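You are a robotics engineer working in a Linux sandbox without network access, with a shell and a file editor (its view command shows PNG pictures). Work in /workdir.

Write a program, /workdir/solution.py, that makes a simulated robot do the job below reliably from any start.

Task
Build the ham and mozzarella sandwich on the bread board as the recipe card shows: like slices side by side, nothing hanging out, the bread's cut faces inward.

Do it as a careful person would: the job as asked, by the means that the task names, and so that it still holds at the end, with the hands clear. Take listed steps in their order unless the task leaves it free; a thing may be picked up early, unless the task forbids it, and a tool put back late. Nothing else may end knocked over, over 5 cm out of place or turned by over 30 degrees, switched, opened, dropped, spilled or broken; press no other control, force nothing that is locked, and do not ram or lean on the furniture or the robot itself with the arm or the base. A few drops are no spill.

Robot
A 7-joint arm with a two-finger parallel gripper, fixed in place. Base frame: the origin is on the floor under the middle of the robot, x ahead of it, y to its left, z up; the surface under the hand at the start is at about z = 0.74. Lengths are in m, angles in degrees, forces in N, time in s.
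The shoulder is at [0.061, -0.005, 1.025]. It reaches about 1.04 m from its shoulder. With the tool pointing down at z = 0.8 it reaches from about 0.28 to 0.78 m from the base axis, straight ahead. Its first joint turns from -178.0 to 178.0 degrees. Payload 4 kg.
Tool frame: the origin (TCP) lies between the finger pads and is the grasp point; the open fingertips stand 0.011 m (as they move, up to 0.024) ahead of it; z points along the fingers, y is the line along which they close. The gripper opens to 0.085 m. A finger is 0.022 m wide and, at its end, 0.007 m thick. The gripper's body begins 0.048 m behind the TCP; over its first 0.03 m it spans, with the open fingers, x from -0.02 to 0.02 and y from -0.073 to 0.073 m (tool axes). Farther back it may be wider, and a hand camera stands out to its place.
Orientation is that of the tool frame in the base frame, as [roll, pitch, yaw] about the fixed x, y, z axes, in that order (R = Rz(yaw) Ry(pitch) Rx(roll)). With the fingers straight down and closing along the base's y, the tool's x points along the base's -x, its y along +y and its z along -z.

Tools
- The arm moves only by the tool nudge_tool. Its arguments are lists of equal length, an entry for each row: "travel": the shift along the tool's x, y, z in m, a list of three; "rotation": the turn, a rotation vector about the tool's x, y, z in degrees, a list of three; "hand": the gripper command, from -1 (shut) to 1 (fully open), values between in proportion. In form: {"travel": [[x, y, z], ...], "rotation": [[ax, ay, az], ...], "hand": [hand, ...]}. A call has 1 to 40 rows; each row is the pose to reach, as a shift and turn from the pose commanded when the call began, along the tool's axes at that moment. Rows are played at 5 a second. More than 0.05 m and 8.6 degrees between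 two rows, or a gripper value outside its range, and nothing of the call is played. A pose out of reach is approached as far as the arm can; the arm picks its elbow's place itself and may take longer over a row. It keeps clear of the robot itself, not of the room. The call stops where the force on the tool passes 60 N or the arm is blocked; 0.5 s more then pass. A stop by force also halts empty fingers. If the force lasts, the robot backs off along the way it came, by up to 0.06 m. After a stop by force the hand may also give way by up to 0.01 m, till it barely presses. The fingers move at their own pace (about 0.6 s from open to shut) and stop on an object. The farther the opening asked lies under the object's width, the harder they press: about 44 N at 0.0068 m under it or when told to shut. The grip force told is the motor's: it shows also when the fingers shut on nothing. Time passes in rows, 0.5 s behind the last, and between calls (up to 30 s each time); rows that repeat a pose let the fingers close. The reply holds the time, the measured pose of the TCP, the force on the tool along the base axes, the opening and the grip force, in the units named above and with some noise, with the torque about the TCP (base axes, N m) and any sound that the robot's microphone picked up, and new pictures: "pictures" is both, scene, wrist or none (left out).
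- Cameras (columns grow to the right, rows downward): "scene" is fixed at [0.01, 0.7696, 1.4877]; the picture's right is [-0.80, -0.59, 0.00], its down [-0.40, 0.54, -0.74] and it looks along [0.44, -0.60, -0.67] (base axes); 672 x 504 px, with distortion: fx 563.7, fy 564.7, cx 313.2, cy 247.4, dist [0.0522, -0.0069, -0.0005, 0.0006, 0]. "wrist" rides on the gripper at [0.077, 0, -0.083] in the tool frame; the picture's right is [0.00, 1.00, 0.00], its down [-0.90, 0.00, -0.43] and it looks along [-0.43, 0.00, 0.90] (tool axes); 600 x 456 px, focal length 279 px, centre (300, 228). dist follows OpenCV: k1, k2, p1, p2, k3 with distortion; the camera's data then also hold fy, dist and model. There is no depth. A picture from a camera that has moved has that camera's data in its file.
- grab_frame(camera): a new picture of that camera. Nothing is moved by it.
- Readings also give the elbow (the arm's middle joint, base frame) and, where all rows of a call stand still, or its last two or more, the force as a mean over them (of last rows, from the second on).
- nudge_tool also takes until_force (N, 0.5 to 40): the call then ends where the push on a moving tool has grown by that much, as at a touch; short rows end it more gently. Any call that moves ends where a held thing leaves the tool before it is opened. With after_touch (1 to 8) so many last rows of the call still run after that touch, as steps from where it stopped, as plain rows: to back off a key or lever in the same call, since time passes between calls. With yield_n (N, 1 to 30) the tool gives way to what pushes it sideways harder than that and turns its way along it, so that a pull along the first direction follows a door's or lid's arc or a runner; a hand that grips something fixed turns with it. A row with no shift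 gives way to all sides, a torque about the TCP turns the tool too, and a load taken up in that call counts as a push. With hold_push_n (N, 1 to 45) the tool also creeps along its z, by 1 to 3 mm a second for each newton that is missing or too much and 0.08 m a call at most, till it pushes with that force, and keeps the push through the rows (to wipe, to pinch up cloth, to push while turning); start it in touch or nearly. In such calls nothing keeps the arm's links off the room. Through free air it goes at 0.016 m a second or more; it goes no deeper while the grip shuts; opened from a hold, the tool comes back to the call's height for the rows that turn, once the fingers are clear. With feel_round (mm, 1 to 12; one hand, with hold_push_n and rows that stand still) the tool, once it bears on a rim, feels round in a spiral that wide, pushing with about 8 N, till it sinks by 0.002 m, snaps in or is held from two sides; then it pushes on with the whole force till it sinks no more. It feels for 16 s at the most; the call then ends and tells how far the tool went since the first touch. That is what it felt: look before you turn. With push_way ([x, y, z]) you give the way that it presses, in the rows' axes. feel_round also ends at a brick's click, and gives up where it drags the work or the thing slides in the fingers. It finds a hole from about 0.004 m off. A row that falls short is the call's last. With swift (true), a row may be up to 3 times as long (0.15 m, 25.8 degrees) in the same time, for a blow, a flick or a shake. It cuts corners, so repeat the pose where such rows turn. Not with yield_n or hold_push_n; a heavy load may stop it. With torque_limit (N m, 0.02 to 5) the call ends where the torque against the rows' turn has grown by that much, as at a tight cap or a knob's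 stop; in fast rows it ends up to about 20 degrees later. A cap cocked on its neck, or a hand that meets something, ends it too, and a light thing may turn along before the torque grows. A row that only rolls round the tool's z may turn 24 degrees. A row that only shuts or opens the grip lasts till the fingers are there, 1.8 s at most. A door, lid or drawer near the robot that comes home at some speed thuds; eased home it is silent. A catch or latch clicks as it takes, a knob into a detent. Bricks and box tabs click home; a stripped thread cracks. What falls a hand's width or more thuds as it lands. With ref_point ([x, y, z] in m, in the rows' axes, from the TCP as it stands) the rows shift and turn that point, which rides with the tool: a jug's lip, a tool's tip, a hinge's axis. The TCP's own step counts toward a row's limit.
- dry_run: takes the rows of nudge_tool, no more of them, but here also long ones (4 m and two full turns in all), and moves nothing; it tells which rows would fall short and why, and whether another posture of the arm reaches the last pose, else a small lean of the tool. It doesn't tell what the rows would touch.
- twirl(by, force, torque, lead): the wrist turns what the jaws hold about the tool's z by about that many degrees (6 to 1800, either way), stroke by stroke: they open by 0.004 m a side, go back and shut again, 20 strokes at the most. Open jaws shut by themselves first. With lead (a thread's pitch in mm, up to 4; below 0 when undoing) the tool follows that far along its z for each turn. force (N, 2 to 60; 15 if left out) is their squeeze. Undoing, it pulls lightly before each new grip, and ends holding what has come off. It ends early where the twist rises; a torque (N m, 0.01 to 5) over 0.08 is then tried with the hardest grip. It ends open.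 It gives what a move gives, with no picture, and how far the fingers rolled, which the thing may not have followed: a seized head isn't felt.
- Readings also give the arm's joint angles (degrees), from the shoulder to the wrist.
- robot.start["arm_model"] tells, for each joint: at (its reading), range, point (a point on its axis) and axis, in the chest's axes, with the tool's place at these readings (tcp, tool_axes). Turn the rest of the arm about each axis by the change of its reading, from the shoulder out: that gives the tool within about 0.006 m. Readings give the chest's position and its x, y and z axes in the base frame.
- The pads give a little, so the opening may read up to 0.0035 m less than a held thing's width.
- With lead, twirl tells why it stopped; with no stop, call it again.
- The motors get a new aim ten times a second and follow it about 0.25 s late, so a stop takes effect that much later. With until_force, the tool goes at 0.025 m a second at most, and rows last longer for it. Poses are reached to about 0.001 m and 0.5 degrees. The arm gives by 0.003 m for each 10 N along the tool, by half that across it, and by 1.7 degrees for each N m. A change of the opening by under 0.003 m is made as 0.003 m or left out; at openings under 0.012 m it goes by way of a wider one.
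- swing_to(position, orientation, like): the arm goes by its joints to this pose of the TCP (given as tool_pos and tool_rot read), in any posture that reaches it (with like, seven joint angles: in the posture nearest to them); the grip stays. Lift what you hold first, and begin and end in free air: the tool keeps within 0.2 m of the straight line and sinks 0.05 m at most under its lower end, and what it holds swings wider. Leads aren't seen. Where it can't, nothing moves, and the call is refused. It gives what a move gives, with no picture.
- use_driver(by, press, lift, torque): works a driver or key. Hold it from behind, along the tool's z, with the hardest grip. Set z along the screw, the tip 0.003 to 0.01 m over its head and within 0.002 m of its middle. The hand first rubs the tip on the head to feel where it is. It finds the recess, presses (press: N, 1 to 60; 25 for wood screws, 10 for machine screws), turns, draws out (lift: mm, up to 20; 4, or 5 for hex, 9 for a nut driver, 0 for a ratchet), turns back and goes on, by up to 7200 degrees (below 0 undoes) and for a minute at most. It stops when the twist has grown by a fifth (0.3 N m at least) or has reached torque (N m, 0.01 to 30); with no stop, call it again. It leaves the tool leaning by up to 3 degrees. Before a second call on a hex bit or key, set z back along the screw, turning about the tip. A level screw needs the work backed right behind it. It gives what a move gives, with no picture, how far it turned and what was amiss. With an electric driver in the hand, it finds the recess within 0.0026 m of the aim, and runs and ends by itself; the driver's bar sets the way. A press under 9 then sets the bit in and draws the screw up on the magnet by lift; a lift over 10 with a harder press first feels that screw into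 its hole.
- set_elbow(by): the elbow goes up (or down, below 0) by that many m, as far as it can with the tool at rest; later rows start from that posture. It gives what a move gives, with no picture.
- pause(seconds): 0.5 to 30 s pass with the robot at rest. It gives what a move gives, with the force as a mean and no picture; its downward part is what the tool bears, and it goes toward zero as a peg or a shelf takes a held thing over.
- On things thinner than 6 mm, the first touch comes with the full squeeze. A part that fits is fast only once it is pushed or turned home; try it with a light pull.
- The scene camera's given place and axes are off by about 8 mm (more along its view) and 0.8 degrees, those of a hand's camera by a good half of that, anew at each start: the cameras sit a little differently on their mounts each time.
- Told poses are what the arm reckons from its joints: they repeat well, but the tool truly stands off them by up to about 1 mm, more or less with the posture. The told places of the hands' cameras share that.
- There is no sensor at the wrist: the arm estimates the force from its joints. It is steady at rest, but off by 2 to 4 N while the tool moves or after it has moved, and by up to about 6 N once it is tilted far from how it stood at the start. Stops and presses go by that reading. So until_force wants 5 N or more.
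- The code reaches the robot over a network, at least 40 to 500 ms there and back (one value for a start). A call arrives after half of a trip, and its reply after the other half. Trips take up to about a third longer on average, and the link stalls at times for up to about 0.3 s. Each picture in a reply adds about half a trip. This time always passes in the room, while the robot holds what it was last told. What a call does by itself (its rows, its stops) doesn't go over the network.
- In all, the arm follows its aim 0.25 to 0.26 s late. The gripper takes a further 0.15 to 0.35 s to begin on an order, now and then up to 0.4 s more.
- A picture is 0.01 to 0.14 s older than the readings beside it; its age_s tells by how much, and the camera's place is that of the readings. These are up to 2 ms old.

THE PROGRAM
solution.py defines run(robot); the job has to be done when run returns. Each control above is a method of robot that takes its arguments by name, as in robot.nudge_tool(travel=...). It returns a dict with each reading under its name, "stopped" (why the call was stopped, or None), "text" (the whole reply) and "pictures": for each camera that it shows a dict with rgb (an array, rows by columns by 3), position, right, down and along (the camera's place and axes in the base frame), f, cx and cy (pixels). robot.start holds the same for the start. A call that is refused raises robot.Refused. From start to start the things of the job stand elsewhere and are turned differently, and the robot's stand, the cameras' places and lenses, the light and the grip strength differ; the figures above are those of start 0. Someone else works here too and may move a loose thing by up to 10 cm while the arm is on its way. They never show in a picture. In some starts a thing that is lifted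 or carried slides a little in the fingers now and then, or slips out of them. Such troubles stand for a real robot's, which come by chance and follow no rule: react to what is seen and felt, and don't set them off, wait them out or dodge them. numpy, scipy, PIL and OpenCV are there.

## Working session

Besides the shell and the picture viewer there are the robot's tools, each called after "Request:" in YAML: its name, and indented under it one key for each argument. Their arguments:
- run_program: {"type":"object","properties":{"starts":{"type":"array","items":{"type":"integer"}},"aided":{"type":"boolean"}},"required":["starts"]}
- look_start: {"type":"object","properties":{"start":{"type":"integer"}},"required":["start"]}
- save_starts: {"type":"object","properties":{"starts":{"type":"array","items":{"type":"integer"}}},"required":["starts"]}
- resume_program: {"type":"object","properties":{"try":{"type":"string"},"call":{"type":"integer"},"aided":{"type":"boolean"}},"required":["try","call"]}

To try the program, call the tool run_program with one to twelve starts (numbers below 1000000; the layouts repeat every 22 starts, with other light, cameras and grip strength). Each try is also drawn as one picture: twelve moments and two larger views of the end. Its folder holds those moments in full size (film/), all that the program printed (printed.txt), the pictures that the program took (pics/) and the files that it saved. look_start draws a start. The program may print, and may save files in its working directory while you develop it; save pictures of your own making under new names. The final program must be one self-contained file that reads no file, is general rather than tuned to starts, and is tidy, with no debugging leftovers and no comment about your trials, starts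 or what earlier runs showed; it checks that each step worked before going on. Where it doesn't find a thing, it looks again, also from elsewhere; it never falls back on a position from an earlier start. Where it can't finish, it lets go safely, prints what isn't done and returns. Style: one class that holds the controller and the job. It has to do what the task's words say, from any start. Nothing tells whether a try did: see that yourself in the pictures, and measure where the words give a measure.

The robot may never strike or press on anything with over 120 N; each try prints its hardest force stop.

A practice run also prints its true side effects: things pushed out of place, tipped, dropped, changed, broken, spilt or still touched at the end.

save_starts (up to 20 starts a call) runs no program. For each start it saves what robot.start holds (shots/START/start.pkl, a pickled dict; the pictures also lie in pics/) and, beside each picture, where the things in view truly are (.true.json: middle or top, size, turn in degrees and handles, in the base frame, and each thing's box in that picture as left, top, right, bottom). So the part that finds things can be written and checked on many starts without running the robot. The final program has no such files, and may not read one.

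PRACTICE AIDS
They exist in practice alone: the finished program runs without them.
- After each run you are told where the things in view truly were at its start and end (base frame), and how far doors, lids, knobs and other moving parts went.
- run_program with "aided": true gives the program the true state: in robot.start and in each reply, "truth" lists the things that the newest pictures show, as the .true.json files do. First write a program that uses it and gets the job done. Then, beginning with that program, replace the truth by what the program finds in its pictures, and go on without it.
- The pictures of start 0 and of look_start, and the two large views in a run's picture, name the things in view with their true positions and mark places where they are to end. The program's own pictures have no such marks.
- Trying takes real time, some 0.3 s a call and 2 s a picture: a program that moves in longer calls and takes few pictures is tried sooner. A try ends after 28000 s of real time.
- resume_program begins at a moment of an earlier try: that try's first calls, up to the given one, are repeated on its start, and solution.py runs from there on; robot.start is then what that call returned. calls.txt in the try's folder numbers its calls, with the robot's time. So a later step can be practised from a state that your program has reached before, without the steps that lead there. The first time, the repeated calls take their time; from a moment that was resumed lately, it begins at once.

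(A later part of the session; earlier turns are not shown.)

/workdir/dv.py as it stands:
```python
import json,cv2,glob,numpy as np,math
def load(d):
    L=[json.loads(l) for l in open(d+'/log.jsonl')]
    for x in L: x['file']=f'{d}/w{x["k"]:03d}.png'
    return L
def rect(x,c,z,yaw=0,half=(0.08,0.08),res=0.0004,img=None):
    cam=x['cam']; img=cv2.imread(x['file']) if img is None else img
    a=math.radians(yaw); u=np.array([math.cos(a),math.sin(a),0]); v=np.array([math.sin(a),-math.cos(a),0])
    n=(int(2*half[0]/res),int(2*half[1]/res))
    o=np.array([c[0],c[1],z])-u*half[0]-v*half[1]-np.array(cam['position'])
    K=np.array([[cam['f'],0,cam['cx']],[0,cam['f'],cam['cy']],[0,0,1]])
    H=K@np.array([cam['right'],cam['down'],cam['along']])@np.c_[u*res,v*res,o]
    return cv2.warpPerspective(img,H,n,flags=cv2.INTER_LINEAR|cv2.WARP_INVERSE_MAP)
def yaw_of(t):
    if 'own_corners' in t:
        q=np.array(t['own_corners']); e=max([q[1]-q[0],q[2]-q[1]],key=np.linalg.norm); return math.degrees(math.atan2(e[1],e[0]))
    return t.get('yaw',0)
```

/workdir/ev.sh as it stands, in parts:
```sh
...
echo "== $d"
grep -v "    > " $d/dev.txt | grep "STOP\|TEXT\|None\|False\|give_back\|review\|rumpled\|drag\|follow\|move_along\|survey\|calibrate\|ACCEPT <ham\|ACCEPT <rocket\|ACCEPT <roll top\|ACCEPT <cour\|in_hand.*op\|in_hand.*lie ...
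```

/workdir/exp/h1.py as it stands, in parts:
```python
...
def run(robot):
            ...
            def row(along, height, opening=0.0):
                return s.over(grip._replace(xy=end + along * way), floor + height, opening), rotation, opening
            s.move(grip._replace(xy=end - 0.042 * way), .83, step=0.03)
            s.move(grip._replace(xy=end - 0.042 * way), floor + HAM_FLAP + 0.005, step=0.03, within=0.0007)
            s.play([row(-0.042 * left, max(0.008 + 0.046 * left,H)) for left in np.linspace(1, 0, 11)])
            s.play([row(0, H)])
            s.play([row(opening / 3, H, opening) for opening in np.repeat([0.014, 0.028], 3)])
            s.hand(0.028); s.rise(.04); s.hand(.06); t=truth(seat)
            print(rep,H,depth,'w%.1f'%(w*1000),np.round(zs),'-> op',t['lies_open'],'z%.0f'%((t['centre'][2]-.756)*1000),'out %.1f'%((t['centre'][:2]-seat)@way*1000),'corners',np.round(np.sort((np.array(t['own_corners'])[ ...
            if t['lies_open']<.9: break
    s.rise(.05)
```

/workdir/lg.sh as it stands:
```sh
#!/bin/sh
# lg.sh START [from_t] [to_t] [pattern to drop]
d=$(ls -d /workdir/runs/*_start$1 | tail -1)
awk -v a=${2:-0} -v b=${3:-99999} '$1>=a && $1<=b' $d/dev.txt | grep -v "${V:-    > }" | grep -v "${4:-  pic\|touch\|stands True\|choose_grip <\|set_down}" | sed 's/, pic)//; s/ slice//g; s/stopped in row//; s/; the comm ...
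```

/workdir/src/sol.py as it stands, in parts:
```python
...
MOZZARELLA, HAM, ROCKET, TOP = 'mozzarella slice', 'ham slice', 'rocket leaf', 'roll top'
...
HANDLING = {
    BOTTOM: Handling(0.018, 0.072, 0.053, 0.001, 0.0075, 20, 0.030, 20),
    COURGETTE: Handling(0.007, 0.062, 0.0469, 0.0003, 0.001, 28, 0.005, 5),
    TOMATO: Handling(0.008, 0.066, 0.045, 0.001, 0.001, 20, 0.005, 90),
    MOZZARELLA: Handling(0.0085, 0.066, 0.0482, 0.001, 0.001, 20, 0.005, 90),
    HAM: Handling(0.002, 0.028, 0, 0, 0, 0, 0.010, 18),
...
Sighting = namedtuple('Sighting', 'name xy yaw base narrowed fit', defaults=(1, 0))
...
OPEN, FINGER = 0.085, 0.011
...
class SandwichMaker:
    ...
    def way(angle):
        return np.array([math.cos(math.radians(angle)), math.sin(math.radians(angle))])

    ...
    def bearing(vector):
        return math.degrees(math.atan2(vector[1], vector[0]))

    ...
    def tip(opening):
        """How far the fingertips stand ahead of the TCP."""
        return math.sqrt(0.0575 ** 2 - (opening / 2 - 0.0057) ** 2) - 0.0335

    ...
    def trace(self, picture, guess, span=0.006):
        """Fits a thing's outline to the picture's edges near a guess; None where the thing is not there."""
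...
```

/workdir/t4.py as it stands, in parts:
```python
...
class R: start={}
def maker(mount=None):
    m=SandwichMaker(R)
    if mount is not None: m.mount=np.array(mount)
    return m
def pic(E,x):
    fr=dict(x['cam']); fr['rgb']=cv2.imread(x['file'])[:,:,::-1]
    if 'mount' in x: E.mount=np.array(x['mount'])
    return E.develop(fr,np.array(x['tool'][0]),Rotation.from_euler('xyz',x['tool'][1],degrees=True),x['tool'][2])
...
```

Request:
run_program:
  starts: [13,15,3,9,12,6]
  aided: true

```text
start 13: the program ran to its end; ended at 128 s after 80 calls; force stops 0; side effects: none; picture: runs/034_start13/film.png
truly, at the start (base frame, m): roll bottom middle [0.409, 0.464, 0.753], turned -92.0 degrees; courgette slice middle [0.579, 0.457, 0.747], turned -92.0 degrees; tomato slice middle [0.398, -0.086, 0.748], turned -47.0 degrees; tomato slice middle [0.386, -0.193, 0.748], turned 3.0 degrees; mozzarella slice middle [0.47, -0.094, 0.749]; mozzarella slice middle [0.458, -0.201, 0.749]; ham slice middle [0.547, -0.103, 0.745], its own corners [[0.523, -0.068, 0.745], [0.516, -0.131, 0.745], [0.571, -0.138, 0.745], [0.579, -0.074, 0.745]], 100% lying open; ham slice middle [0.535, -0.21, 0.745], its own corners [[0.51, -0.175, 0.745], [0.504, -0.239, 0.745], [0.558, -0.245, 0.745], [0.566, -0.181, 0.745]], 100% lying open; rocket leaf middle [0.616, -0.111, 0.745], its own corners [[0.606, -0.085, 0.745], [0.601, -0.134, 0.745], [0.627, -0.137, 0.745], [0.632, -0.088, 0.745]], 100% lying open; rocket leaf middle [0.604, -0.218, 0.745], its own corners [[0.594, -0.192, 0.746], [0.589, -0.241, 0.746], [0.614, -0.244, 0.746], [0.62, -0.195, 0.746]], 100% lying open; roll top middle [0.494, 0.46, 0.756], turned -92.0 degrees; bread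 board middle [0.509, 0.17, 0.748], turned 159.0 degrees; blue platter middle [0.504, -0.152, 0.745], turned -97.0 degrees; recipe card middle [0.818, 0.142, 0.873], turned -97.0 degrees
truly, at the end (base frame, m): roll bottom middle [0.409, 0.464, 0.753], turned -92.0 degrees; courgette slice middle [0.579, 0.457, 0.747], turned -92.0 degrees; tomato slice middle [0.398, -0.086, 0.748], turned -47.0 degrees; tomato slice middle [0.386, -0.193, 0.748], turned 3.0 degrees; mozzarella slice middle [0.47, -0.094, 0.749]; mozzarella slice middle [0.458, -0.201, 0.749]; ham slice middle [0.553, 0.175, 0.759], its own corners [[0.527, 0.206, 0.76], [0.526, 0.146, 0.757], [0.58, 0.144, 0.76], [0.58, 0.205, 0.762]], 99% lying open; ham slice middle [0.466, 0.169, 0.759], its own corners [[0.436, 0.198, 0.76], [0.441, 0.139, 0.757], [0.495, 0.143, 0.758], [0.49, 0.202, 0.761]], 98% lying open; rocket leaf middle [0.616, -0.111, 0.745], its own corners [[0.606, -0.085, 0.745], [0.601, -0.134, 0.745], [0.627, -0.137, 0.745], [0.632, -0.088, 0.745]], 100% lying open; rocket leaf middle [0.604, -0.218, 0.745], its own corners [[0.594, -0.192, 0.746], [0.589, -0.241, 0.746], [0.614, -0.244, 0.746], [0.62, -0.195, 0.746]], 100% lying open; roll top middle [0.494, 0.46, 0.756], turned -92.0 degrees; bread board middle [0.509, 0.17, 0.748], turned 159.0 degrees; blue platter middle [0.514, 0.46, 0.745], turned -92.0 degrees; recipe card middle [0.818, 0.142, 0.873], turned -97.0 degrees; blue platter middle [0.504, -0.152, 0.745], turned -97.0 degrees

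start 15: the program ran to its end; ended at 111 s after 60 calls; force stops 0; side effects: none; picture: runs/034_start15/film.png
truly, at the start (base frame, m): roll bottom middle [0.474, 0.444, 0.753], turned -86.0 degrees; courgette slice middle [0.644, 0.455, 0.747], turned -86.0 degrees; tomato slice middle [0.452, -0.162, 0.748], turned -36.0 degrees; tomato slice middle [0.46, -0.27, 0.748], turned 14.0 degrees; mozzarella slice middle [0.524, -0.156, 0.749]; mozzarella slice middle [0.533, -0.264, 0.749]; ham slice middle [0.602, -0.151, 0.745], its own corners [[0.572, -0.121, 0.745], [0.577, -0.185, 0.745], [0.632, -0.181, 0.745], [0.627, -0.116, 0.745]], 100% lying open; ham slice middle [0.61, -0.258, 0.745], its own corners [[0.579, -0.228, 0.745], [0.585, -0.292, 0.745], [0.64, -0.288, 0.745], [0.635, -0.224, 0.745]], 100% lying open; rocket leaf middle [0.671, -0.145, 0.745], its own corners [[0.657, -0.122, 0.745], [0.661, -0.171, 0.745], [0.686, -0.169, 0.745], [0.683, -0.12, 0.745]], 100% lying open; rocket leaf middle [0.68, -0.253, 0.745], its own corners [[0.665, -0.229, 0.746], [0.669, -0.278, 0.746], [0.694, -0.276, 0.746], [0.691, -0.227, 0.746]], 100% lying open; roll top middle [0.559, 0.45, 0.756], turned -86.0 degrees; bread board middle [0.523, 0.117, 0.748], turned -173.0 degrees; blue platter middle [0.569, -0.207, 0.745], turned -86.0 degrees
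truly, at the end (base frame, m): roll bottom middle [0.474, 0.444, 0.753], turned -86.0 degrees; courgette slice middle [0.644, 0.455, 0.747], turned -86.0 degrees; tomato slice middle [0.452, -0.162, 0.748], turned -36.0 degrees; tomato slice middle [0.46, -0.27, 0.748], turned 14.0 degrees; mozzarella slice middle [0.524, -0.156, 0.749]; mozzarella slice middle [0.533, -0.264, 0.749]; ham slice middle [0.568, 0.108, 0.762], its own corners [[0.54, 0.136, 0.757], [0.542, 0.089, 0.757], [0.593, 0.082, 0.76], [0.596, 0.135, 0.757]], 82% lying open; ham slice middle [0.479, 0.117, 0.759], its own corners [[0.452, 0.148, 0.762], [0.452, 0.089, 0.757], [0.505, 0.088, 0.761], [0.505, 0.148, 0.76]], 97% lying open; roll top middle [0.559, 0.45, 0.756], turned -86.0 degrees; bread board middle [0.523, 0.117, 0.748], turned -173.0 degrees; blue platter middle [0.579, 0.451, 0.745], turned -86.0 degrees; blue platter middle [0.569, -0.207, 0.745], turned -86.0 degrees; recipe card middle [0.886, 0.224, 0.873], turned -95.0 degrees

start 3: the program ran to its end; ended at 115 s after 64 calls; force stops 0; side effects: none; picture: runs/034_start3/film.png
truly, at the start (base frame, m): roll bottom middle [0.374, 0.597, 0.753], turned -77.0 degrees; courgette slice middle [0.539, 0.636, 0.747], turned -77.0 degrees; tomato slice middle [0.425, 0.019, 0.748], turned -43.0 degrees; tomato slice middle [0.419, -0.088, 0.748], turned 7.0 degrees; mozzarella slice middle [0.497, 0.015, 0.749]; mozzarella slice middle [0.492, -0.093, 0.749]; ham slice middle [0.575, 0.01, 0.745], its own corners [[0.549, 0.044, 0.745], [0.546, -0.02, 0.745], [0.601, -0.024, 0.745], [0.605, 0.041, 0.745]], 100% lying open; ham slice middle [0.569, -0.097, 0.745], its own corners [[0.542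, -0.063, 0.745], [0.539, -0.127, 0.745], [0.594, -0.131, 0.745], [0.599, -0.067, 0.745]], 100% lying open; rocket leaf middle [0.645, 0.006, 0.745], its own corners [[0.634, 0.031, 0.745], [0.631, -0.017, 0.745], [0.657, -0.019, 0.745], [0.66, 0.03, 0.745]], 100% lying open; rocket leaf middle [0.639, -0.102, 0.745], its own corners [[0.627, -0.076, 0.746], [0.624, -0.125, 0.746], [0.65, -0.127, 0.746], [0.653, -0.078, 0.746]], 100% lying open; roll top middle [0.457, 0.616, 0.756], turned -77.0 degrees; bread board middle [0.51, 0.222, 0.748], turned -172.0 degrees; blue platter middle [0.535, -0.041, 0.745], turned -93.0 degrees
truly, at the end (base frame, m): roll bottom middle [0.374, 0.597, 0.753], turned -77.0 degrees; courgette slice middle [0.539, 0.636, 0.747], turned -77.0 degrees; tomato slice middle [0.425, 0.019, 0.748], turned -43.0 degrees; tomato slice middle [0.419, -0.088, 0.748], turned 7.0 degrees; mozzarella slice middle [0.497, 0.015, 0.749]; mozzarella slice middle [0.492, -0.093, 0.749]; ham slice middle [0.555, 0.224, 0.759], its own corners [[0.53, 0.257, 0.761], [0.527, 0.195, 0.761], [0.581, 0.192, 0.76], [0.584, 0.255, 0.76]], 100% lying open; ham slice middle [0.465, 0.212, 0.762], its own corners [[0.438, 0.242, 0.757], [0.438, 0.193, 0.76], [0.487, 0.183, 0.761], [0.494, 0.239, 0.757]], 84% lying open; rocket leaf middle [0.645, 0.006, 0.745], its own corners [[0.634, 0.031, 0.745], [0.631, -0.017, 0.745], [0.657, -0.019, 0.745], [0.66, 0.03, 0.745]], 100% lying open; roll top middle [0.457, 0.616, 0.756], turned -77.0 degrees; bread board middle [0.51, 0.222, 0.748], turned -172.0 degrees; blue platter middle [0.535, -0.041, 0.745], turned -93.0 degrees; recipe card middle [0.811, 0.371, 0.873], turned -99.0 degrees; blue platter middle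 [0.476, 0.621, 0.745], turned -77.0 degrees

start 9: the program ran to its end; ended at 103 s after 62 calls; force stops 0; side effects: none; picture: runs/034_start9/film.png
truly, at the start (base frame, m): roll bottom middle [0.447, 0.534, 0.753], turned -81.0 degrees; courgette slice middle [0.614, 0.561, 0.747], turned -81.0 degrees; tomato slice middle [0.406, 0.008, 0.748], turned -46.0 degrees; tomato slice middle [0.395, -0.1, 0.748], turned 4.0 degrees; mozzarella slice middle [0.478, 0.001, 0.749]; mozzarella slice middle [0.468, -0.107, 0.749]; ham slice middle [0.555, -0.007, 0.745], its own corners [[0.531, 0.027, 0.745], [0.525, -0.036, 0.745], [0.58, -0.042, 0.745], [0.586, 0.022, 0.745]], 100% lying open; ham slice middle [0.544, -0.115, 0.745], its own corners [[0.52, -0.079, 0.745], [0.514, -0.144, 0.745], [0.568, -0.149, 0.745], [0.576, -0.085, 0.745]], 100% lying open; rocket leaf middle [0.625, -0.014, 0.745], its own corners [[0.614, 0.011, 0.745], [0.61, -0.037, 0.745], [0.635, -0.04, 0.745], [0.64, 0.009, 0.745]], 100% lying open; rocket leaf middle [0.614, -0.122, 0.745], its own corners [[0.603, -0.096, 0.746], [0.599, -0.145, 0.746], [0.624, -0.147, 0.746], [0.63, -0.098, 0.746]], 100% lying open; roll top middle [0.531, 0.548, 0.756], turned -81.0 degrees; bread board middle [0.541, 0.249, 0.748], turned 164.0 degrees
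truly, at the end (base frame, m): roll bottom middle [0.447, 0.534, 0.753], turned -81.0 degrees; tomato slice middle [0.406, 0.008, 0.748], turned -46.0 degrees; tomato slice middle [0.395, -0.1, 0.748], turned 4.0 degrees; mozzarella slice middle [0.478, 0.001, 0.749]; mozzarella slice middle [0.468, -0.107, 0.749]; ham slice middle [0.587, 0.246, 0.764], its own corners [[0.561, 0.275, 0.76], [0.56, 0.227, 0.759], [0.61, 0.22, 0.758], [0.615, 0.273, 0.758]], 81% lying open; ham slice middle [0.496, 0.242, 0.762], its own corners [[0.468, 0.27, 0.757], [0.47, 0.224, 0.761], [0.52, 0.212, 0.761], [0.525, 0.27, 0.757]], 86% lying open; rocket leaf middle [0.625, -0.014, 0.745], its own corners [[0.614, 0.011, 0.745], [0.61, -0.037, 0.745], [0.635, -0.04, 0.745], [0.641, 0.009, 0.745]], 100% lying open; rocket leaf middle [0.614, -0.122, 0.745], its own corners [[0.604, -0.096, 0.746], [0.599, -0.145, 0.746], [0.624, -0.147, 0.746], [0.63, -0.098, 0.746]], 100% lying open; roll top middle [0.531, 0.548, 0.756], turned -81.0 degrees; bread board middle [0.541, 0.249, 0.748], turned 164.0 degrees; blue platter middle [0.513, -0.057, 0.745], turned -96.0 degrees; blue platter middle [0.55, 0.551, 0.745], turned -81.0 degrees; recipe card middle [0.893, 0.296, 0.873], turned -94.0 degrees

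start 12: the program ran to its end; ended at 137 s after 81 calls; force stops 0; side effects: none; picture: runs/034_start12/film.png
truly, at the start (base frame, m): roll bottom middle [0.369, 0.488, 0.753], turned -90.0 degrees; courgette slice middle [0.539, 0.488, 0.747], turned -90.0 degrees; tomato slice middle [0.426, -0.1, 0.748], turned -37.0 degrees; tomato slice middle [0.431, -0.208, 0.748], turned 13.0 degrees; mozzarella slice middle [0.498, -0.096, 0.749]; mozzarella slice middle [0.503, -0.205, 0.749]; ham slice middle [0.576, -0.093, 0.745], its own corners [[0.547, -0.062, 0.745], [0.55, -0.126, 0.745], [0.605, -0.124, 0.745], [0.602, -0.059, 0.745]], 100% lying open; ham slice middle [0.58, -0.201, 0.745], its own corners [[0.551, -0.17, 0.745], [0.554, -0.234, 0.745], [0.609, -0.232, 0.745], [0.607, -0.167, 0.745]], 100% lying open; rocket leaf middle [0.646, -0.09, 0.745], its own corners [[0.632, -0.066, 0.745], [0.634, -0.115, 0.745], [0.66, -0.114, 0.745], [0.658, -0.065, 0.745]], 100% lying open; rocket leaf middle [0.65, -0.198, 0.745], its own corners [[0.636, -0.174, 0.746], [0.639, -0.223, 0.746], [0.664, -0.222, 0.746], [0.662, -0.173, 0.746]], 100% lying open; roll top middle [0.454, 0.488, 0.756], turned -90.0 degrees; bread board middle [0.505, 0.148, 0.748], turned 172.0 degrees; blue platter middle [0.541, -0.149, 0.745], turned -87.0 degrees
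truly, at the end (base frame, m): roll bottom middle [0.369, 0.488, 0.753], turned -90.0 degrees; courgette slice middle [0.539, 0.488, 0.747], turned -90.0 degrees; tomato slice middle [0.426, -0.1, 0.748], turned -37.0 degrees; tomato slice middle [0.431, -0.208, 0.748], turned 13.0 degrees; mozzarella slice middle [0.498, -0.096, 0.749]; mozzarella slice middle [0.503, -0.205, 0.749]; ham slice middle [0.55, 0.16, 0.759], its own corners [[0.524, 0.192, 0.757], [0.523, 0.131, 0.761], [0.576, 0.129, 0.76], [0.579, 0.186, 0.757]], 98% lying open; ham slice middle [0.46, 0.162, 0.759], its own corners [[0.432, 0.193, 0.761], [0.433, 0.132, 0.76], [0.486, 0.132, 0.761], [0.487, 0.193, 0.757]], 100% lying open; rocket leaf middle [0.646, -0.09, 0.745], its own corners [[0.632, -0.066, 0.745], [0.634, -0.115, 0.745], [0.66, -0.114, 0.745], [0.658, -0.065, 0.745]], 100% lying open; rocket leaf middle [0.65, -0.198, 0.745], its own corners [[0.636, -0.174, 0.746], [0.639, -0.223, 0.746], [0.664, -0.222, 0.746], [0.662, -0.173, 0.746]], 100% lying open; roll top middle [0.454, 0.488, 0.756], turned -90.0 degrees; bread board middle [0.505, 0.148, 0.748], turned 172.0 degrees; blue platter middle [0.474, 0.488, 0.745], turned -90.0 degrees; blue platter middle [0.541, -0.149, 0.745], turned -87.0 degrees; recipe card middle [0.829, 0.232, 0.873], turned -94.0 degrees

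start 6: the program ran to its end; ended at 113 s after 73 calls; force stops 0; side effects: none; picture: runs/034_start6/film.png
truly, at the start (base frame, m): roll bottom middle [0.523, 0.554, 0.753], turned -98.0 degrees; courgette slice middle [0.692, 0.53, 0.747], turned -98.0 degrees; tomato slice middle [0.468, -0.014, 0.748], turned -35.0 degrees; tomato slice middle [0.477, -0.122, 0.748], turned 15.0 degrees; mozzarella slice middle [0.54, -0.008, 0.749]; mozzarella slice middle [0.549, -0.116, 0.749]; ham slice middle [0.617, -0.002, 0.745], its own corners [[0.587, 0.028, 0.745], [0.593, -0.036, 0.745], [0.648, -0.032, 0.745], [0.643, 0.033, 0.745]], 100% lying open; ham slice middle [0.626, -0.11, 0.745], its own corners [[0.595, -0.079, 0.745], [0.602, -0.144, 0.745], [0.656, -0.139, 0.745], [0.652, -0.075, 0.745]], 100% lying open; rocket leaf middle [0.687, 0.004, 0.745], its own corners [[0.672, 0.027, 0.745], [0.676, -0.022, 0.745], [0.702, -0.02, 0.745], [0.698, 0.03, 0.745]], 100% lying open; rocket leaf middle [0.696, -0.104, 0.745], its own corners [[0.681, -0.08, 0.746], [0.685, -0.129, 0.746], [0.711, -0.127, 0.746], [0.707, -0.078, 0.746]], 100% lying open; roll top middle [0.607, 0.542, 0.756], turned -98.0 degrees; bread board middle [0.617, 0.224, 0.748], turned 165.0 degrees; blue platter middle [0.585, -0.059, 0.745], turned -85.0 degrees
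truly, at the end (base frame, m): roll bottom middle [0.523, 0.554, 0.753], turned -98.0 degrees; courgette slice middle [0.692, 0.53, 0.747], turned -98.0 degrees; tomato slice middle [0.468, -0.014, 0.748], turned -35.0 degrees; tomato slice middle [0.477, -0.122, 0.748], turned 15.0 degrees; mozzarella slice middle [0.54, -0.008, 0.749]; mozzarella slice middle [0.549, -0.116, 0.749]; ham slice middle [0.663, 0.222, 0.758], its own corners [[0.637, 0.255, 0.757], [0.636, 0.192, 0.761], [0.689, 0.19, 0.761], [0.693, 0.253, 0.757]], 100% lying open; ham slice middle [0.572, 0.234, 0.759], its own corners [[0.546, 0.266, 0.757], [0.545, 0.205, 0.757], [0.598, 0.204, 0.761], [0.601, 0.261, 0.758]], 99% lying open; rocket leaf middle [0.687, 0.004, 0.745], its own corners [[0.672, 0.027, 0.745], [0.676, -0.022, 0.745], [0.702, -0.02, 0.745], [0.698, 0.03, 0.745]], 100% lying open; rocket leaf middle [0.696, -0.104, 0.745], its own corners [[0.681, -0.08, 0.746], [0.685, -0.129, 0.746], [0.711, -0.127, 0.746], [0.707, -0.078, 0.746]], 100% lying open; roll top middle [0.607, 0.542, 0.756], turned -98.0 degrees; bread board middle [0.617, 0.224, 0.748], turned 165.0 degrees; blue platter middle [0.627, 0.539, 0.745], turned -98.0 degrees; blue platter middle [0.585, -0.059, 0.745], turned -85.0 degrees; recipe card middle [0.917, 0.256, 0.873], turned -92.0 degrees
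```

```bash
cd /workdir && cat runs/034_*/o.txt | sort -k3,3 -k2,2n
```

```text
0 0.0045 0.019 w2.8 [ 5.  8. 42. 45.] -> op 1.0 z2 out 8.0 corners [-25. -21.  36.  39.]
0 0.0045 0.019 w2.9 [ 1.  3. 56. 57.] -> op 1.0 z2 out 1.0 corners [-31. -30.  32.  33.]
1 0.0045 0.019 w2.7 [ 0.  1. 48. 49.] -> op 0.98 z3 out -1.0 corners [-31. -27.  28.  32.]
1 0.0045 0.019 w2.7 [ 4. 10. 39. 40.] -> op 0.99 z3 out 10.0 corners [-20. -19.  37.  42.]
1 0.0045 0.019 w3.2 [-1.  0. 48. 50.] -> op 0.97 z3 out -0.0 corners [-29. -28.  31.  31.]
0 0.01 0.019 w2.8 [ 4.  8. 41. 45.] -> op 0.86 z6 out 7.0 corners [-21. -21.  25.  37.]
0 0.01 0.019 w2.9 [ 6.  8. 42. 45.] -> op 0.84 z6 out 10.0 corners [-20. -17.  29.  39.]
0 0.01 0.019 w3.2 [ 4.  7. 41. 44.] -> op 1.0 z2 out 9.0 corners [-22. -21.  38.  41.]
0 0.01 0.019 w3.2 [ 6.  8. 42. 47.] -> op 0.82 z6 out 9.0 corners [-19. -18.  28.  35.]
0 0.01 0.019 w3.2 [-1.  0. 53. 55.] -> op 1.0 z2 out 2.0 corners [-30. -28.  32.  36.]
1 0.01 0.019 w3.6 [ 5.  9. 42. 42.] -> op 0.98 z3 out 12.0 corners [-19. -17.  38.  43.]
0 0.014 0.019 w2.7 [ 4.  7. 42. 45.] -> op 1.0 z2 out 15.0 corners [-17. -15.  45.  46.]
0 0.014 0.019 w3.2 [ 5.  8. 44. 46.] -> op 1.0 z2 out 16.0 corners [-17. -15.  44.  46.]
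0 0.014 0.019 w3.6 [ 6.  8. 44. 45.] -> op 1.0 z2 out 12.0 corners [-20. -18.  41.  42.]
1 0.014 0.019 w3.3 [ 4.  8. 41. 42.] -> op 1.0 z3 out 14.0 corners [-16. -16.  45.  45.]
0 0.01 0.026 w2.6 [ 0.  0. 53. 56.] -> op 1.0 z2 out 5.0 corners [-28. -26.  36.  37.]
1 0.01 0.026 w2.8 [-3. -3. 45. 49.] -> op 0.81 z8 out -3.0 corners [-29. -22.  24.  26.]
1 0.01 0.026 w2.9 [-2.  0. 52. 53.] -> op 1.0 z3 out 2.0 corners [-30. -27.  33.  35.]
0 0.014 0.026 w2.6 [ 0.  3. 55. 58.] -> op 1.0 z2 out 4.0 corners [-30. -26.  34.  37.]
1 0.014 0.026 nopinch
1 0.014 0.026 w2.7 [-1.  0. 48. 50.] -> op 0.99 z3 out 5.0 corners [-26. -24.  35.  36.]
```

```bash
cd /workdir
for s in 3 8 9 10 12; do d=runs/031_start$s; echo == $s; grep -v "    > " $d/dev.txt | grep "STOP\|TEXT\|None\|False\|give_back\|review\|drag\|rumpled\|follow\|move_along\|survey\|ACCEPT <ham\|ACCEPT <roll top\|ACCEPT <cour" | grep -v "  pic\|survey 90 {'bread\|choose_grip None" | sed 's/, pic)//; s/ slice//g; s/stopped in row//; s/lies_open/op/g; s/the held thing //; s/\([^0-9]\)0\.\([0-9]\)/\1.\2/g; s/  */ /g; s/ACCEPT <\([a-z ]*\) \[.*fit \([0-9.]*\).*SEAT/ACC \1 fit \2/' | cut -c1-110; done; grep -h "in_hand.*tilt" runs/03[01]_*/dev.txt | grep -v "in_hand 0 " | cut -c1-120
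```

```text
== 3
 169.6 ACC courgette fit 1.00 true-[5.3 .3] yaw 0 z .778 tilt 0
 186.1 STOP hand<close_on<advance 4: left the tool; the commanded pose is [.4251, .02, .7673] [-.3, 1.3, .8] .
 375.8 ACC ham fit .86 true-[-1.4 .9] yaw -2 z .798 op 1.0
 419.6 ACC ham fit .88 true-[-.4 -1.7] yaw 2 z .799 op 1.0
 522.4 drag > (<roll top [.4568 .6164] yaw 104 base .7442 fit 1.00 | true-[-.4 -.1] yaw -1 z .756 tilt 0>)
 582.3 ACC roll top fit .94 true-[-1.8 .2] yaw -1 z .814 tilt 0
== 8
 113.4 lower_around None w .0623 g .1 F -.5
 118.1 drag > (<courgette [.7223 .4509] yaw 88 base .7438 fit 1.00 | true-[-1.8 -1.8] yaw -0 z .747 tilt 0>)
 178.3 ACC courgette fit 1.00 true-[ 6.4 -1.4] yaw 0 z .778 tilt 0
 193.4 STOP hand<close_on<advance 4: left the tool; the commanded pose is [.5701, -.0934, .7668] [1.1, 2.5, -.
 373.8 ACC ham fit .93 true-[ 1.4 -.2] yaw -3 z .798 op .99
 415.6 ACC ham fit .91 true-[-.7 -2.1] yaw 1 z .799 op 1.0
 419.5 drag > (<rocket leaf [ .7934 -.1957] yaw 91 base .7438 fit 1.00 | true-[-1.3 -.5] yaw 1 z .745 op 1.0>)
 481.9 drag > (<rocket leaf [ .7902 -.0875] yaw 92 base .7438 fit 1.00 | true-[-1.5 -.7] yaw -0 z .745 op 1.0>
 589.2 ACC roll top fit .93 true-[ .4 -.2] yaw 0 z .815 tilt 1
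== 9
 95.3 STOP move<carry<advance 8: left the tool; the commanded pose is [.4681, .4733, .8035] [1.8, -2.0, -.7] .
 172.2 ACC courgette fit 1.00 true-[1. 0.] yaw 1 z .778 tilt 0
 226.2 STOP hand<close_on<advance 4: left the tool; the commanded pose is [.397, -.1002, .7656] [4.0, -2.0, -1
 383.1 ACC ham fit .86 true-[ .6 -1.7] yaw -1 z .798 op 1.0
 429.3 ACC ham fit .81 true-[-5.9 1.8] yaw 2 z .798 op 1.0
 534.6 drag > (<roll top [.5329 .5465] yaw 99 base .7440 fit 1.00 | true-[1.8 1.6] yaw -0 z .756 tilt 0>)
 597.4 ACC roll top fit .80 true-[1. 0.] yaw -0 z .815 tilt 0
== 10
 108.1 drag > (<courgette [.6592 .5418] yaw 94 base .7441 fit 1.00 | true-[.3 1.2] yaw -0 z .747 tilt 0>)
 165.6 ACC courgette fit 1.00 true-[-2.5 .2] yaw -1 z .778 tilt 0
 179.2 STOP hand<close_on<advance 4: left the tool; the commanded pose is [.5013, -.0753, .7671] [-1.3, -.1, .
 325.9 close_on False w .0 g 18.3 F 3.6
 364.6 ACC ham fit .83 true-[2.3 1.4] yaw -3 z .798 op 1.0
 377.6 close_on False w .0 g 17.9 F 3.9
 416.0 ACC ham fit .80 true-[.3 1. ] yaw -1 z .799 op 1.0
 504.3 drag > (<roll top [.5745 .5347] yaw 95 base .7441 fit 1.00 | true-[1.4 1.4] yaw -1 z .756 tilt 0>)
 559.3 ACC roll top fit .84 true-[4.2 .4] yaw -1 z .814 tilt 1
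== 12
 196.7 ACC courgette fit 1.00 true-[-6.6 1.1] yaw -1 z .778 tilt 0
 216.5 STOP move<carry<advance 4: left the tool; the commanded pose is [.4244, -.1001, .7999] [.0, 1.3, -.7] .
 220.8 in_hand None w .0449 g .1 z .7782 true-[.2 1.1] yaw 0 z .748 tilt 0
 220.8 give_back > ()
 281.5 STOP move<carry<advance 4: left the tool; the commanded pose is [.4304, -.2078, .7992] [-.5, .4, -.9] .
 285.8 in_hand None w .0449 g .1 z .7782 true-[-.4 -.3] yaw 0 z .748 tilt 0
 285.8 give_back > ()
 422.9 close_on False w .0 g 18.8 F 4.6
 470.8 ACC ham fit .85 true-[-.8 -1.8] yaw 1 z .798 op 1.0
 517.6 ACC ham fit .82 true-[-3.3 -2.8] yaw -1 z .800 op 1.0
 641.0 ACC roll top fit .91 true-[-.5 .9] yaw 0 z .815 tilt 0
 168.1 in_hand -0.0053 w 0.0476 g 1.2 z 0.7773 true-[-1.4 -0.1] yaw -0 z 0.780 tilt 0
 176.3 in_hand -0.0050 w 0.0476 g 1.0 z 0.7923 true-[-0.7  0.6] yaw 0 z 0.795 tilt 1
 269.0 in_hand None w 0.0448 g 0.0 z 0.7993 true-[1.3 0.4] yaw 0 z 0.760 tilt 0
 230.9 in_hand -0.0039 w 0.0474 g 1.6 z 0.7782 true-[-0.4 -0.8] yaw 0 z 0.779 tilt 0
 170.7 in_hand -0.0050 w 0.0473 g 1.4 z 0.7778 true-[-2.1 -1.6] yaw 0 z 0.781 tilt 0
 179.8 in_hand -0.0036 w 0.0473 g 1.4 z 0.7928 true-[-1.5 -0. ] yaw -0 z 0.795 tilt 0
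  93.7 in_hand 0.0037 w 0.0524 g 2.1 z 0.7845 true-[ 1.3 -0.3] yaw 0 z 0.782 tilt 0
 150.2 in_hand -0.0061 w 0.0476 g 1.4 z 0.7778 true-[-3.4  0.1] yaw -0 z 0.780 tilt 1
 159.4 in_hand -0.0036 w 0.0476 g 0.5 z 0.7928 true-[-2.7  0.1] yaw 0 z 0.795 tilt 0
 233.1 in_hand None w 0.0453 g 0.0 z 0.7778 true-[-1.4  0.1] yaw 0 z 0.748 tilt 0
 160.5 in_hand None w 0.0473 g 0.0 z 0.7782 true-[-3.2 -0.6] yaw -1 z 0.747 tilt 0
 191.8 in_hand -0.0047 w 0.0473 g 1.2 z 0.7782 true-[-0.7  0.5] yaw 0 z 0.781 tilt 1
 198.6 in_hand -0.0044 w 0.0473 g 1.6 z 0.7932 true-[-0.4  0.3] yaw 0 z 0.796 tilt 1
 648.7 in_hand 0.0047 w 0.0508 g 2.2 z 0.7787 true-[ 1.5 -0.1] yaw -1 z 0.790 tilt 0
 655.5 in_hand 0.0038 w 0.0508 g 2.9 z 0.8222 true-[ 1.1 -0. ] yaw -1 z 0.834 tilt 0
 143.7 in_hand -0.0061 w 0.0477 g 0.7 z 0.7781 true-[-2.1 -0. ] yaw -0 z 0.780 tilt 0
 152.7 in_hand -0.0043 w 0.0477 g 0.9 z 0.7931 true-[-1.1 -0. ] yaw -1 z 0.795 tilt 0
 546.6 in_hand 0.0041 w 0.0527 g 1.6 z 0.8221 true-[-0.1 -0.7] yaw -1 z 0.833 tilt 0
 148.9 in_hand -0.0060 w 0.0475 g 0.8 z 0.7932 true-[ 0.9 -0.5] yaw 0 z 0.796 tilt 0
 178.9 in_hand -0.0061 w 0.0475 g 1.4 z 0.7932 true-[ 1.5 -0.1] yaw -1 z 0.796 tilt 0
 184.1 in_hand -0.0045 w 0.0475 g 0.5 z 0.7932 true-[ 2.  -0.4] yaw -1 z 0.796 tilt 0
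 220.8 in_hand None w 0.0449 g 0.1 z 0.7782 true-[0.2 1.1] yaw 0 z 0.748 tilt 0
 285.8 in_hand None w 0.0449 g 0.1 z 0.7782 true-[-0.4 -0.3] yaw 0 z 0.748 tilt 0
 141.8 in_hand -0.0037 w 0.0476 g 1.0 z 0.7780 true-[-1.  -0.6] yaw -1 z 0.780 tilt 1
 151.3 in_hand -0.0061 w 0.0476 g 0.4 z 0.7930 true-[-0.1  0.4] yaw -0 z 0.796 tilt 0
 147.2 in_hand -0.0068 w 0.0475 g 1.1 z 0.7782 true-[-2.1  0.4] yaw -0 z 0.781 tilt 1
 155.4 in_hand -0.0078 w 0.0475 g 1.0 z 0.7932 true-[-2.3 -0.3] yaw 0 z 0.796 tilt 0
 143.6 in_hand -0.0049 w 0.0476 g 0.9 z 0.7774 true-[-1.3 -1.4] yaw 0 z 0.781 tilt 0
 157.0 in_hand -0.0057 w 0.0475 g 0.8 z 0.7778 true-[-2.  -0.5] yaw 0 z 0.781 tilt 1
 165.3 in_hand -0.0068 w 0.0475 g 0.8 z 0.7928 true-[-0.7 -0.9] yaw 0 z 0.796 tilt 0
 147.9 in_hand -0.0046 w 0.0471 g 1.4 z 0.7780 true-[-1.5 -0.4] yaw 1 z 0.780 tilt 0
```

```bash
cd /workdir && cat > t7.py <<'E'
from t4 import *
import glob
res={}
for d in sorted(glob.glob('runs/03[01]_start*')):
    L=load(d); E=maker(); pic(E,L[0])
    for x in L:
        if not x['tag'].startswith('carry<'): continue
        nm=x['tag'].split(' ',1)[1]
        if nm in (HAM,ROCKET): continue
        p=pic(E,x); R=Rotation.from_euler('xyz',x['tool'][1],degrees=True); tip=np.array(x['tool'][0])+R.apply([0,0,E.tip(x['tool'][2])])
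        ax=R.apply([1,0,0]); h=E.bearing(ax); z=tip[2]-FINGER*ax[2]
        T=[t for t in x['truth'] if t['name']==nm]
        if not T: continue
        t=min(T,key=lambda t:np.linalg.norm(t['centre']-tip))
        if np.linalg.norm(t['centre']-tip)>.02: continue
        for nr in (1.04,1,.96,.92,.88):
            r=E.trace(p,Sighting(nm,tip[:2],h,z-HANDLING[nm].tips,nr))
            res.setdefault((nm,nr),[]).append((r.xy-t['centre'][:2])@E.way(h)*1000 if r else np.nan)
for k,v in res.items(): v=np.array(v); print(k,len(v),'fail',np.isnan(v).sum(),'mean %.1f sd %.1f max %.1f'%(np.nanmean(v),np.nanstd(v),np.nanmax(abs(v))) if (~np.isnan(v)).any() else '')
E
python3 t7.py; V=zzz W=150 ./lg.sh 12 208 222 'xxx' | grep -v "touch<"
```

```text
('roll bottom', 1.04) 28 fail 6 mean 6.1 sd 2.7 max 9.6
('roll bottom', 1) 28 fail 3 mean 4.0 sd 2.1 max 6.9
('roll bottom', 0.96) 28 fail 0 mean 2.4 sd 1.5 max 4.6
('roll bottom', 0.92) 28 fail 0 mean 1.2 sd 0.9 max 2.6
('roll bottom', 0.88) 28 fail 0 mean -0.3 sd 1.4 max 3.2
('courgette slice', 1.04) 30 fail 0 mean 2.1 sd 1.3 max 4.5
('courgette slice', 1) 30 fail 0 mean 0.8 sd 1.0 max 2.5
('courgette slice', 0.96) 30 fail 0 mean -0.8 sd 1.2 max 3.9
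('courgette slice', 0.92) 30 fail 0 mean -3.3 sd 2.1 max 7.4
('courgette slice', 0.88) 30 fail 11 mean -5.0 sd 3.2 max 9.2
('tomato slice', 1.04) 57 fail 0 mean 0.5 sd 1.0 max 2.2
('tomato slice', 1) 57 fail 0 mean 0.5 sd 1.0 max 2.2
('tomato slice', 0.96) 57 fail 0 mean 0.6 sd 1.0 max 2.2
('tomato slice', 0.92) 57 fail 0 mean 0.6 sd 1.0 max 2.2
('tomato slice', 0.88) 57 fail 0 mean 0.6 sd 1.0 max 2.2
('mozzarella slice', 1.04) 56 fail 2 mean 2.1 sd 2.0 max 6.3
('mozzarella slice', 1) 56 fail 2 mean 2.1 sd 2.0 max 6.4
('mozzarella slice', 0.96) 56 fail 1 mean 2.2 sd 2.0 max 6.4
('mozzarella slice', 0.92) 56 fail 1 mean 2.2 sd 2.0 max 6.4
('mozzarella slice', 0.88) 56 fail 1 mean 2.2 sd 2.0 max 6.3
('roll top', 1.04) 20 fail 7 mean 2.1 sd 3.7 max 9.2
('roll top', 1) 20 fail 1 mean 2.9 sd 3.8 max 8.7
('roll top', 0.96) 20 fail 2 mean 2.9 sd 2.3 max 5.6
('roll top', 0.92) 20 fail 0 mean 1.6 sd 1.5 max 4.1
('roll top', 0.88) 20 fail 0 mean -0.3 sd 1.4 max 2.4awk: fatal: cannot open file `/workdir/runs/034_start12/dev.txt' for reading: No such file or directory
```

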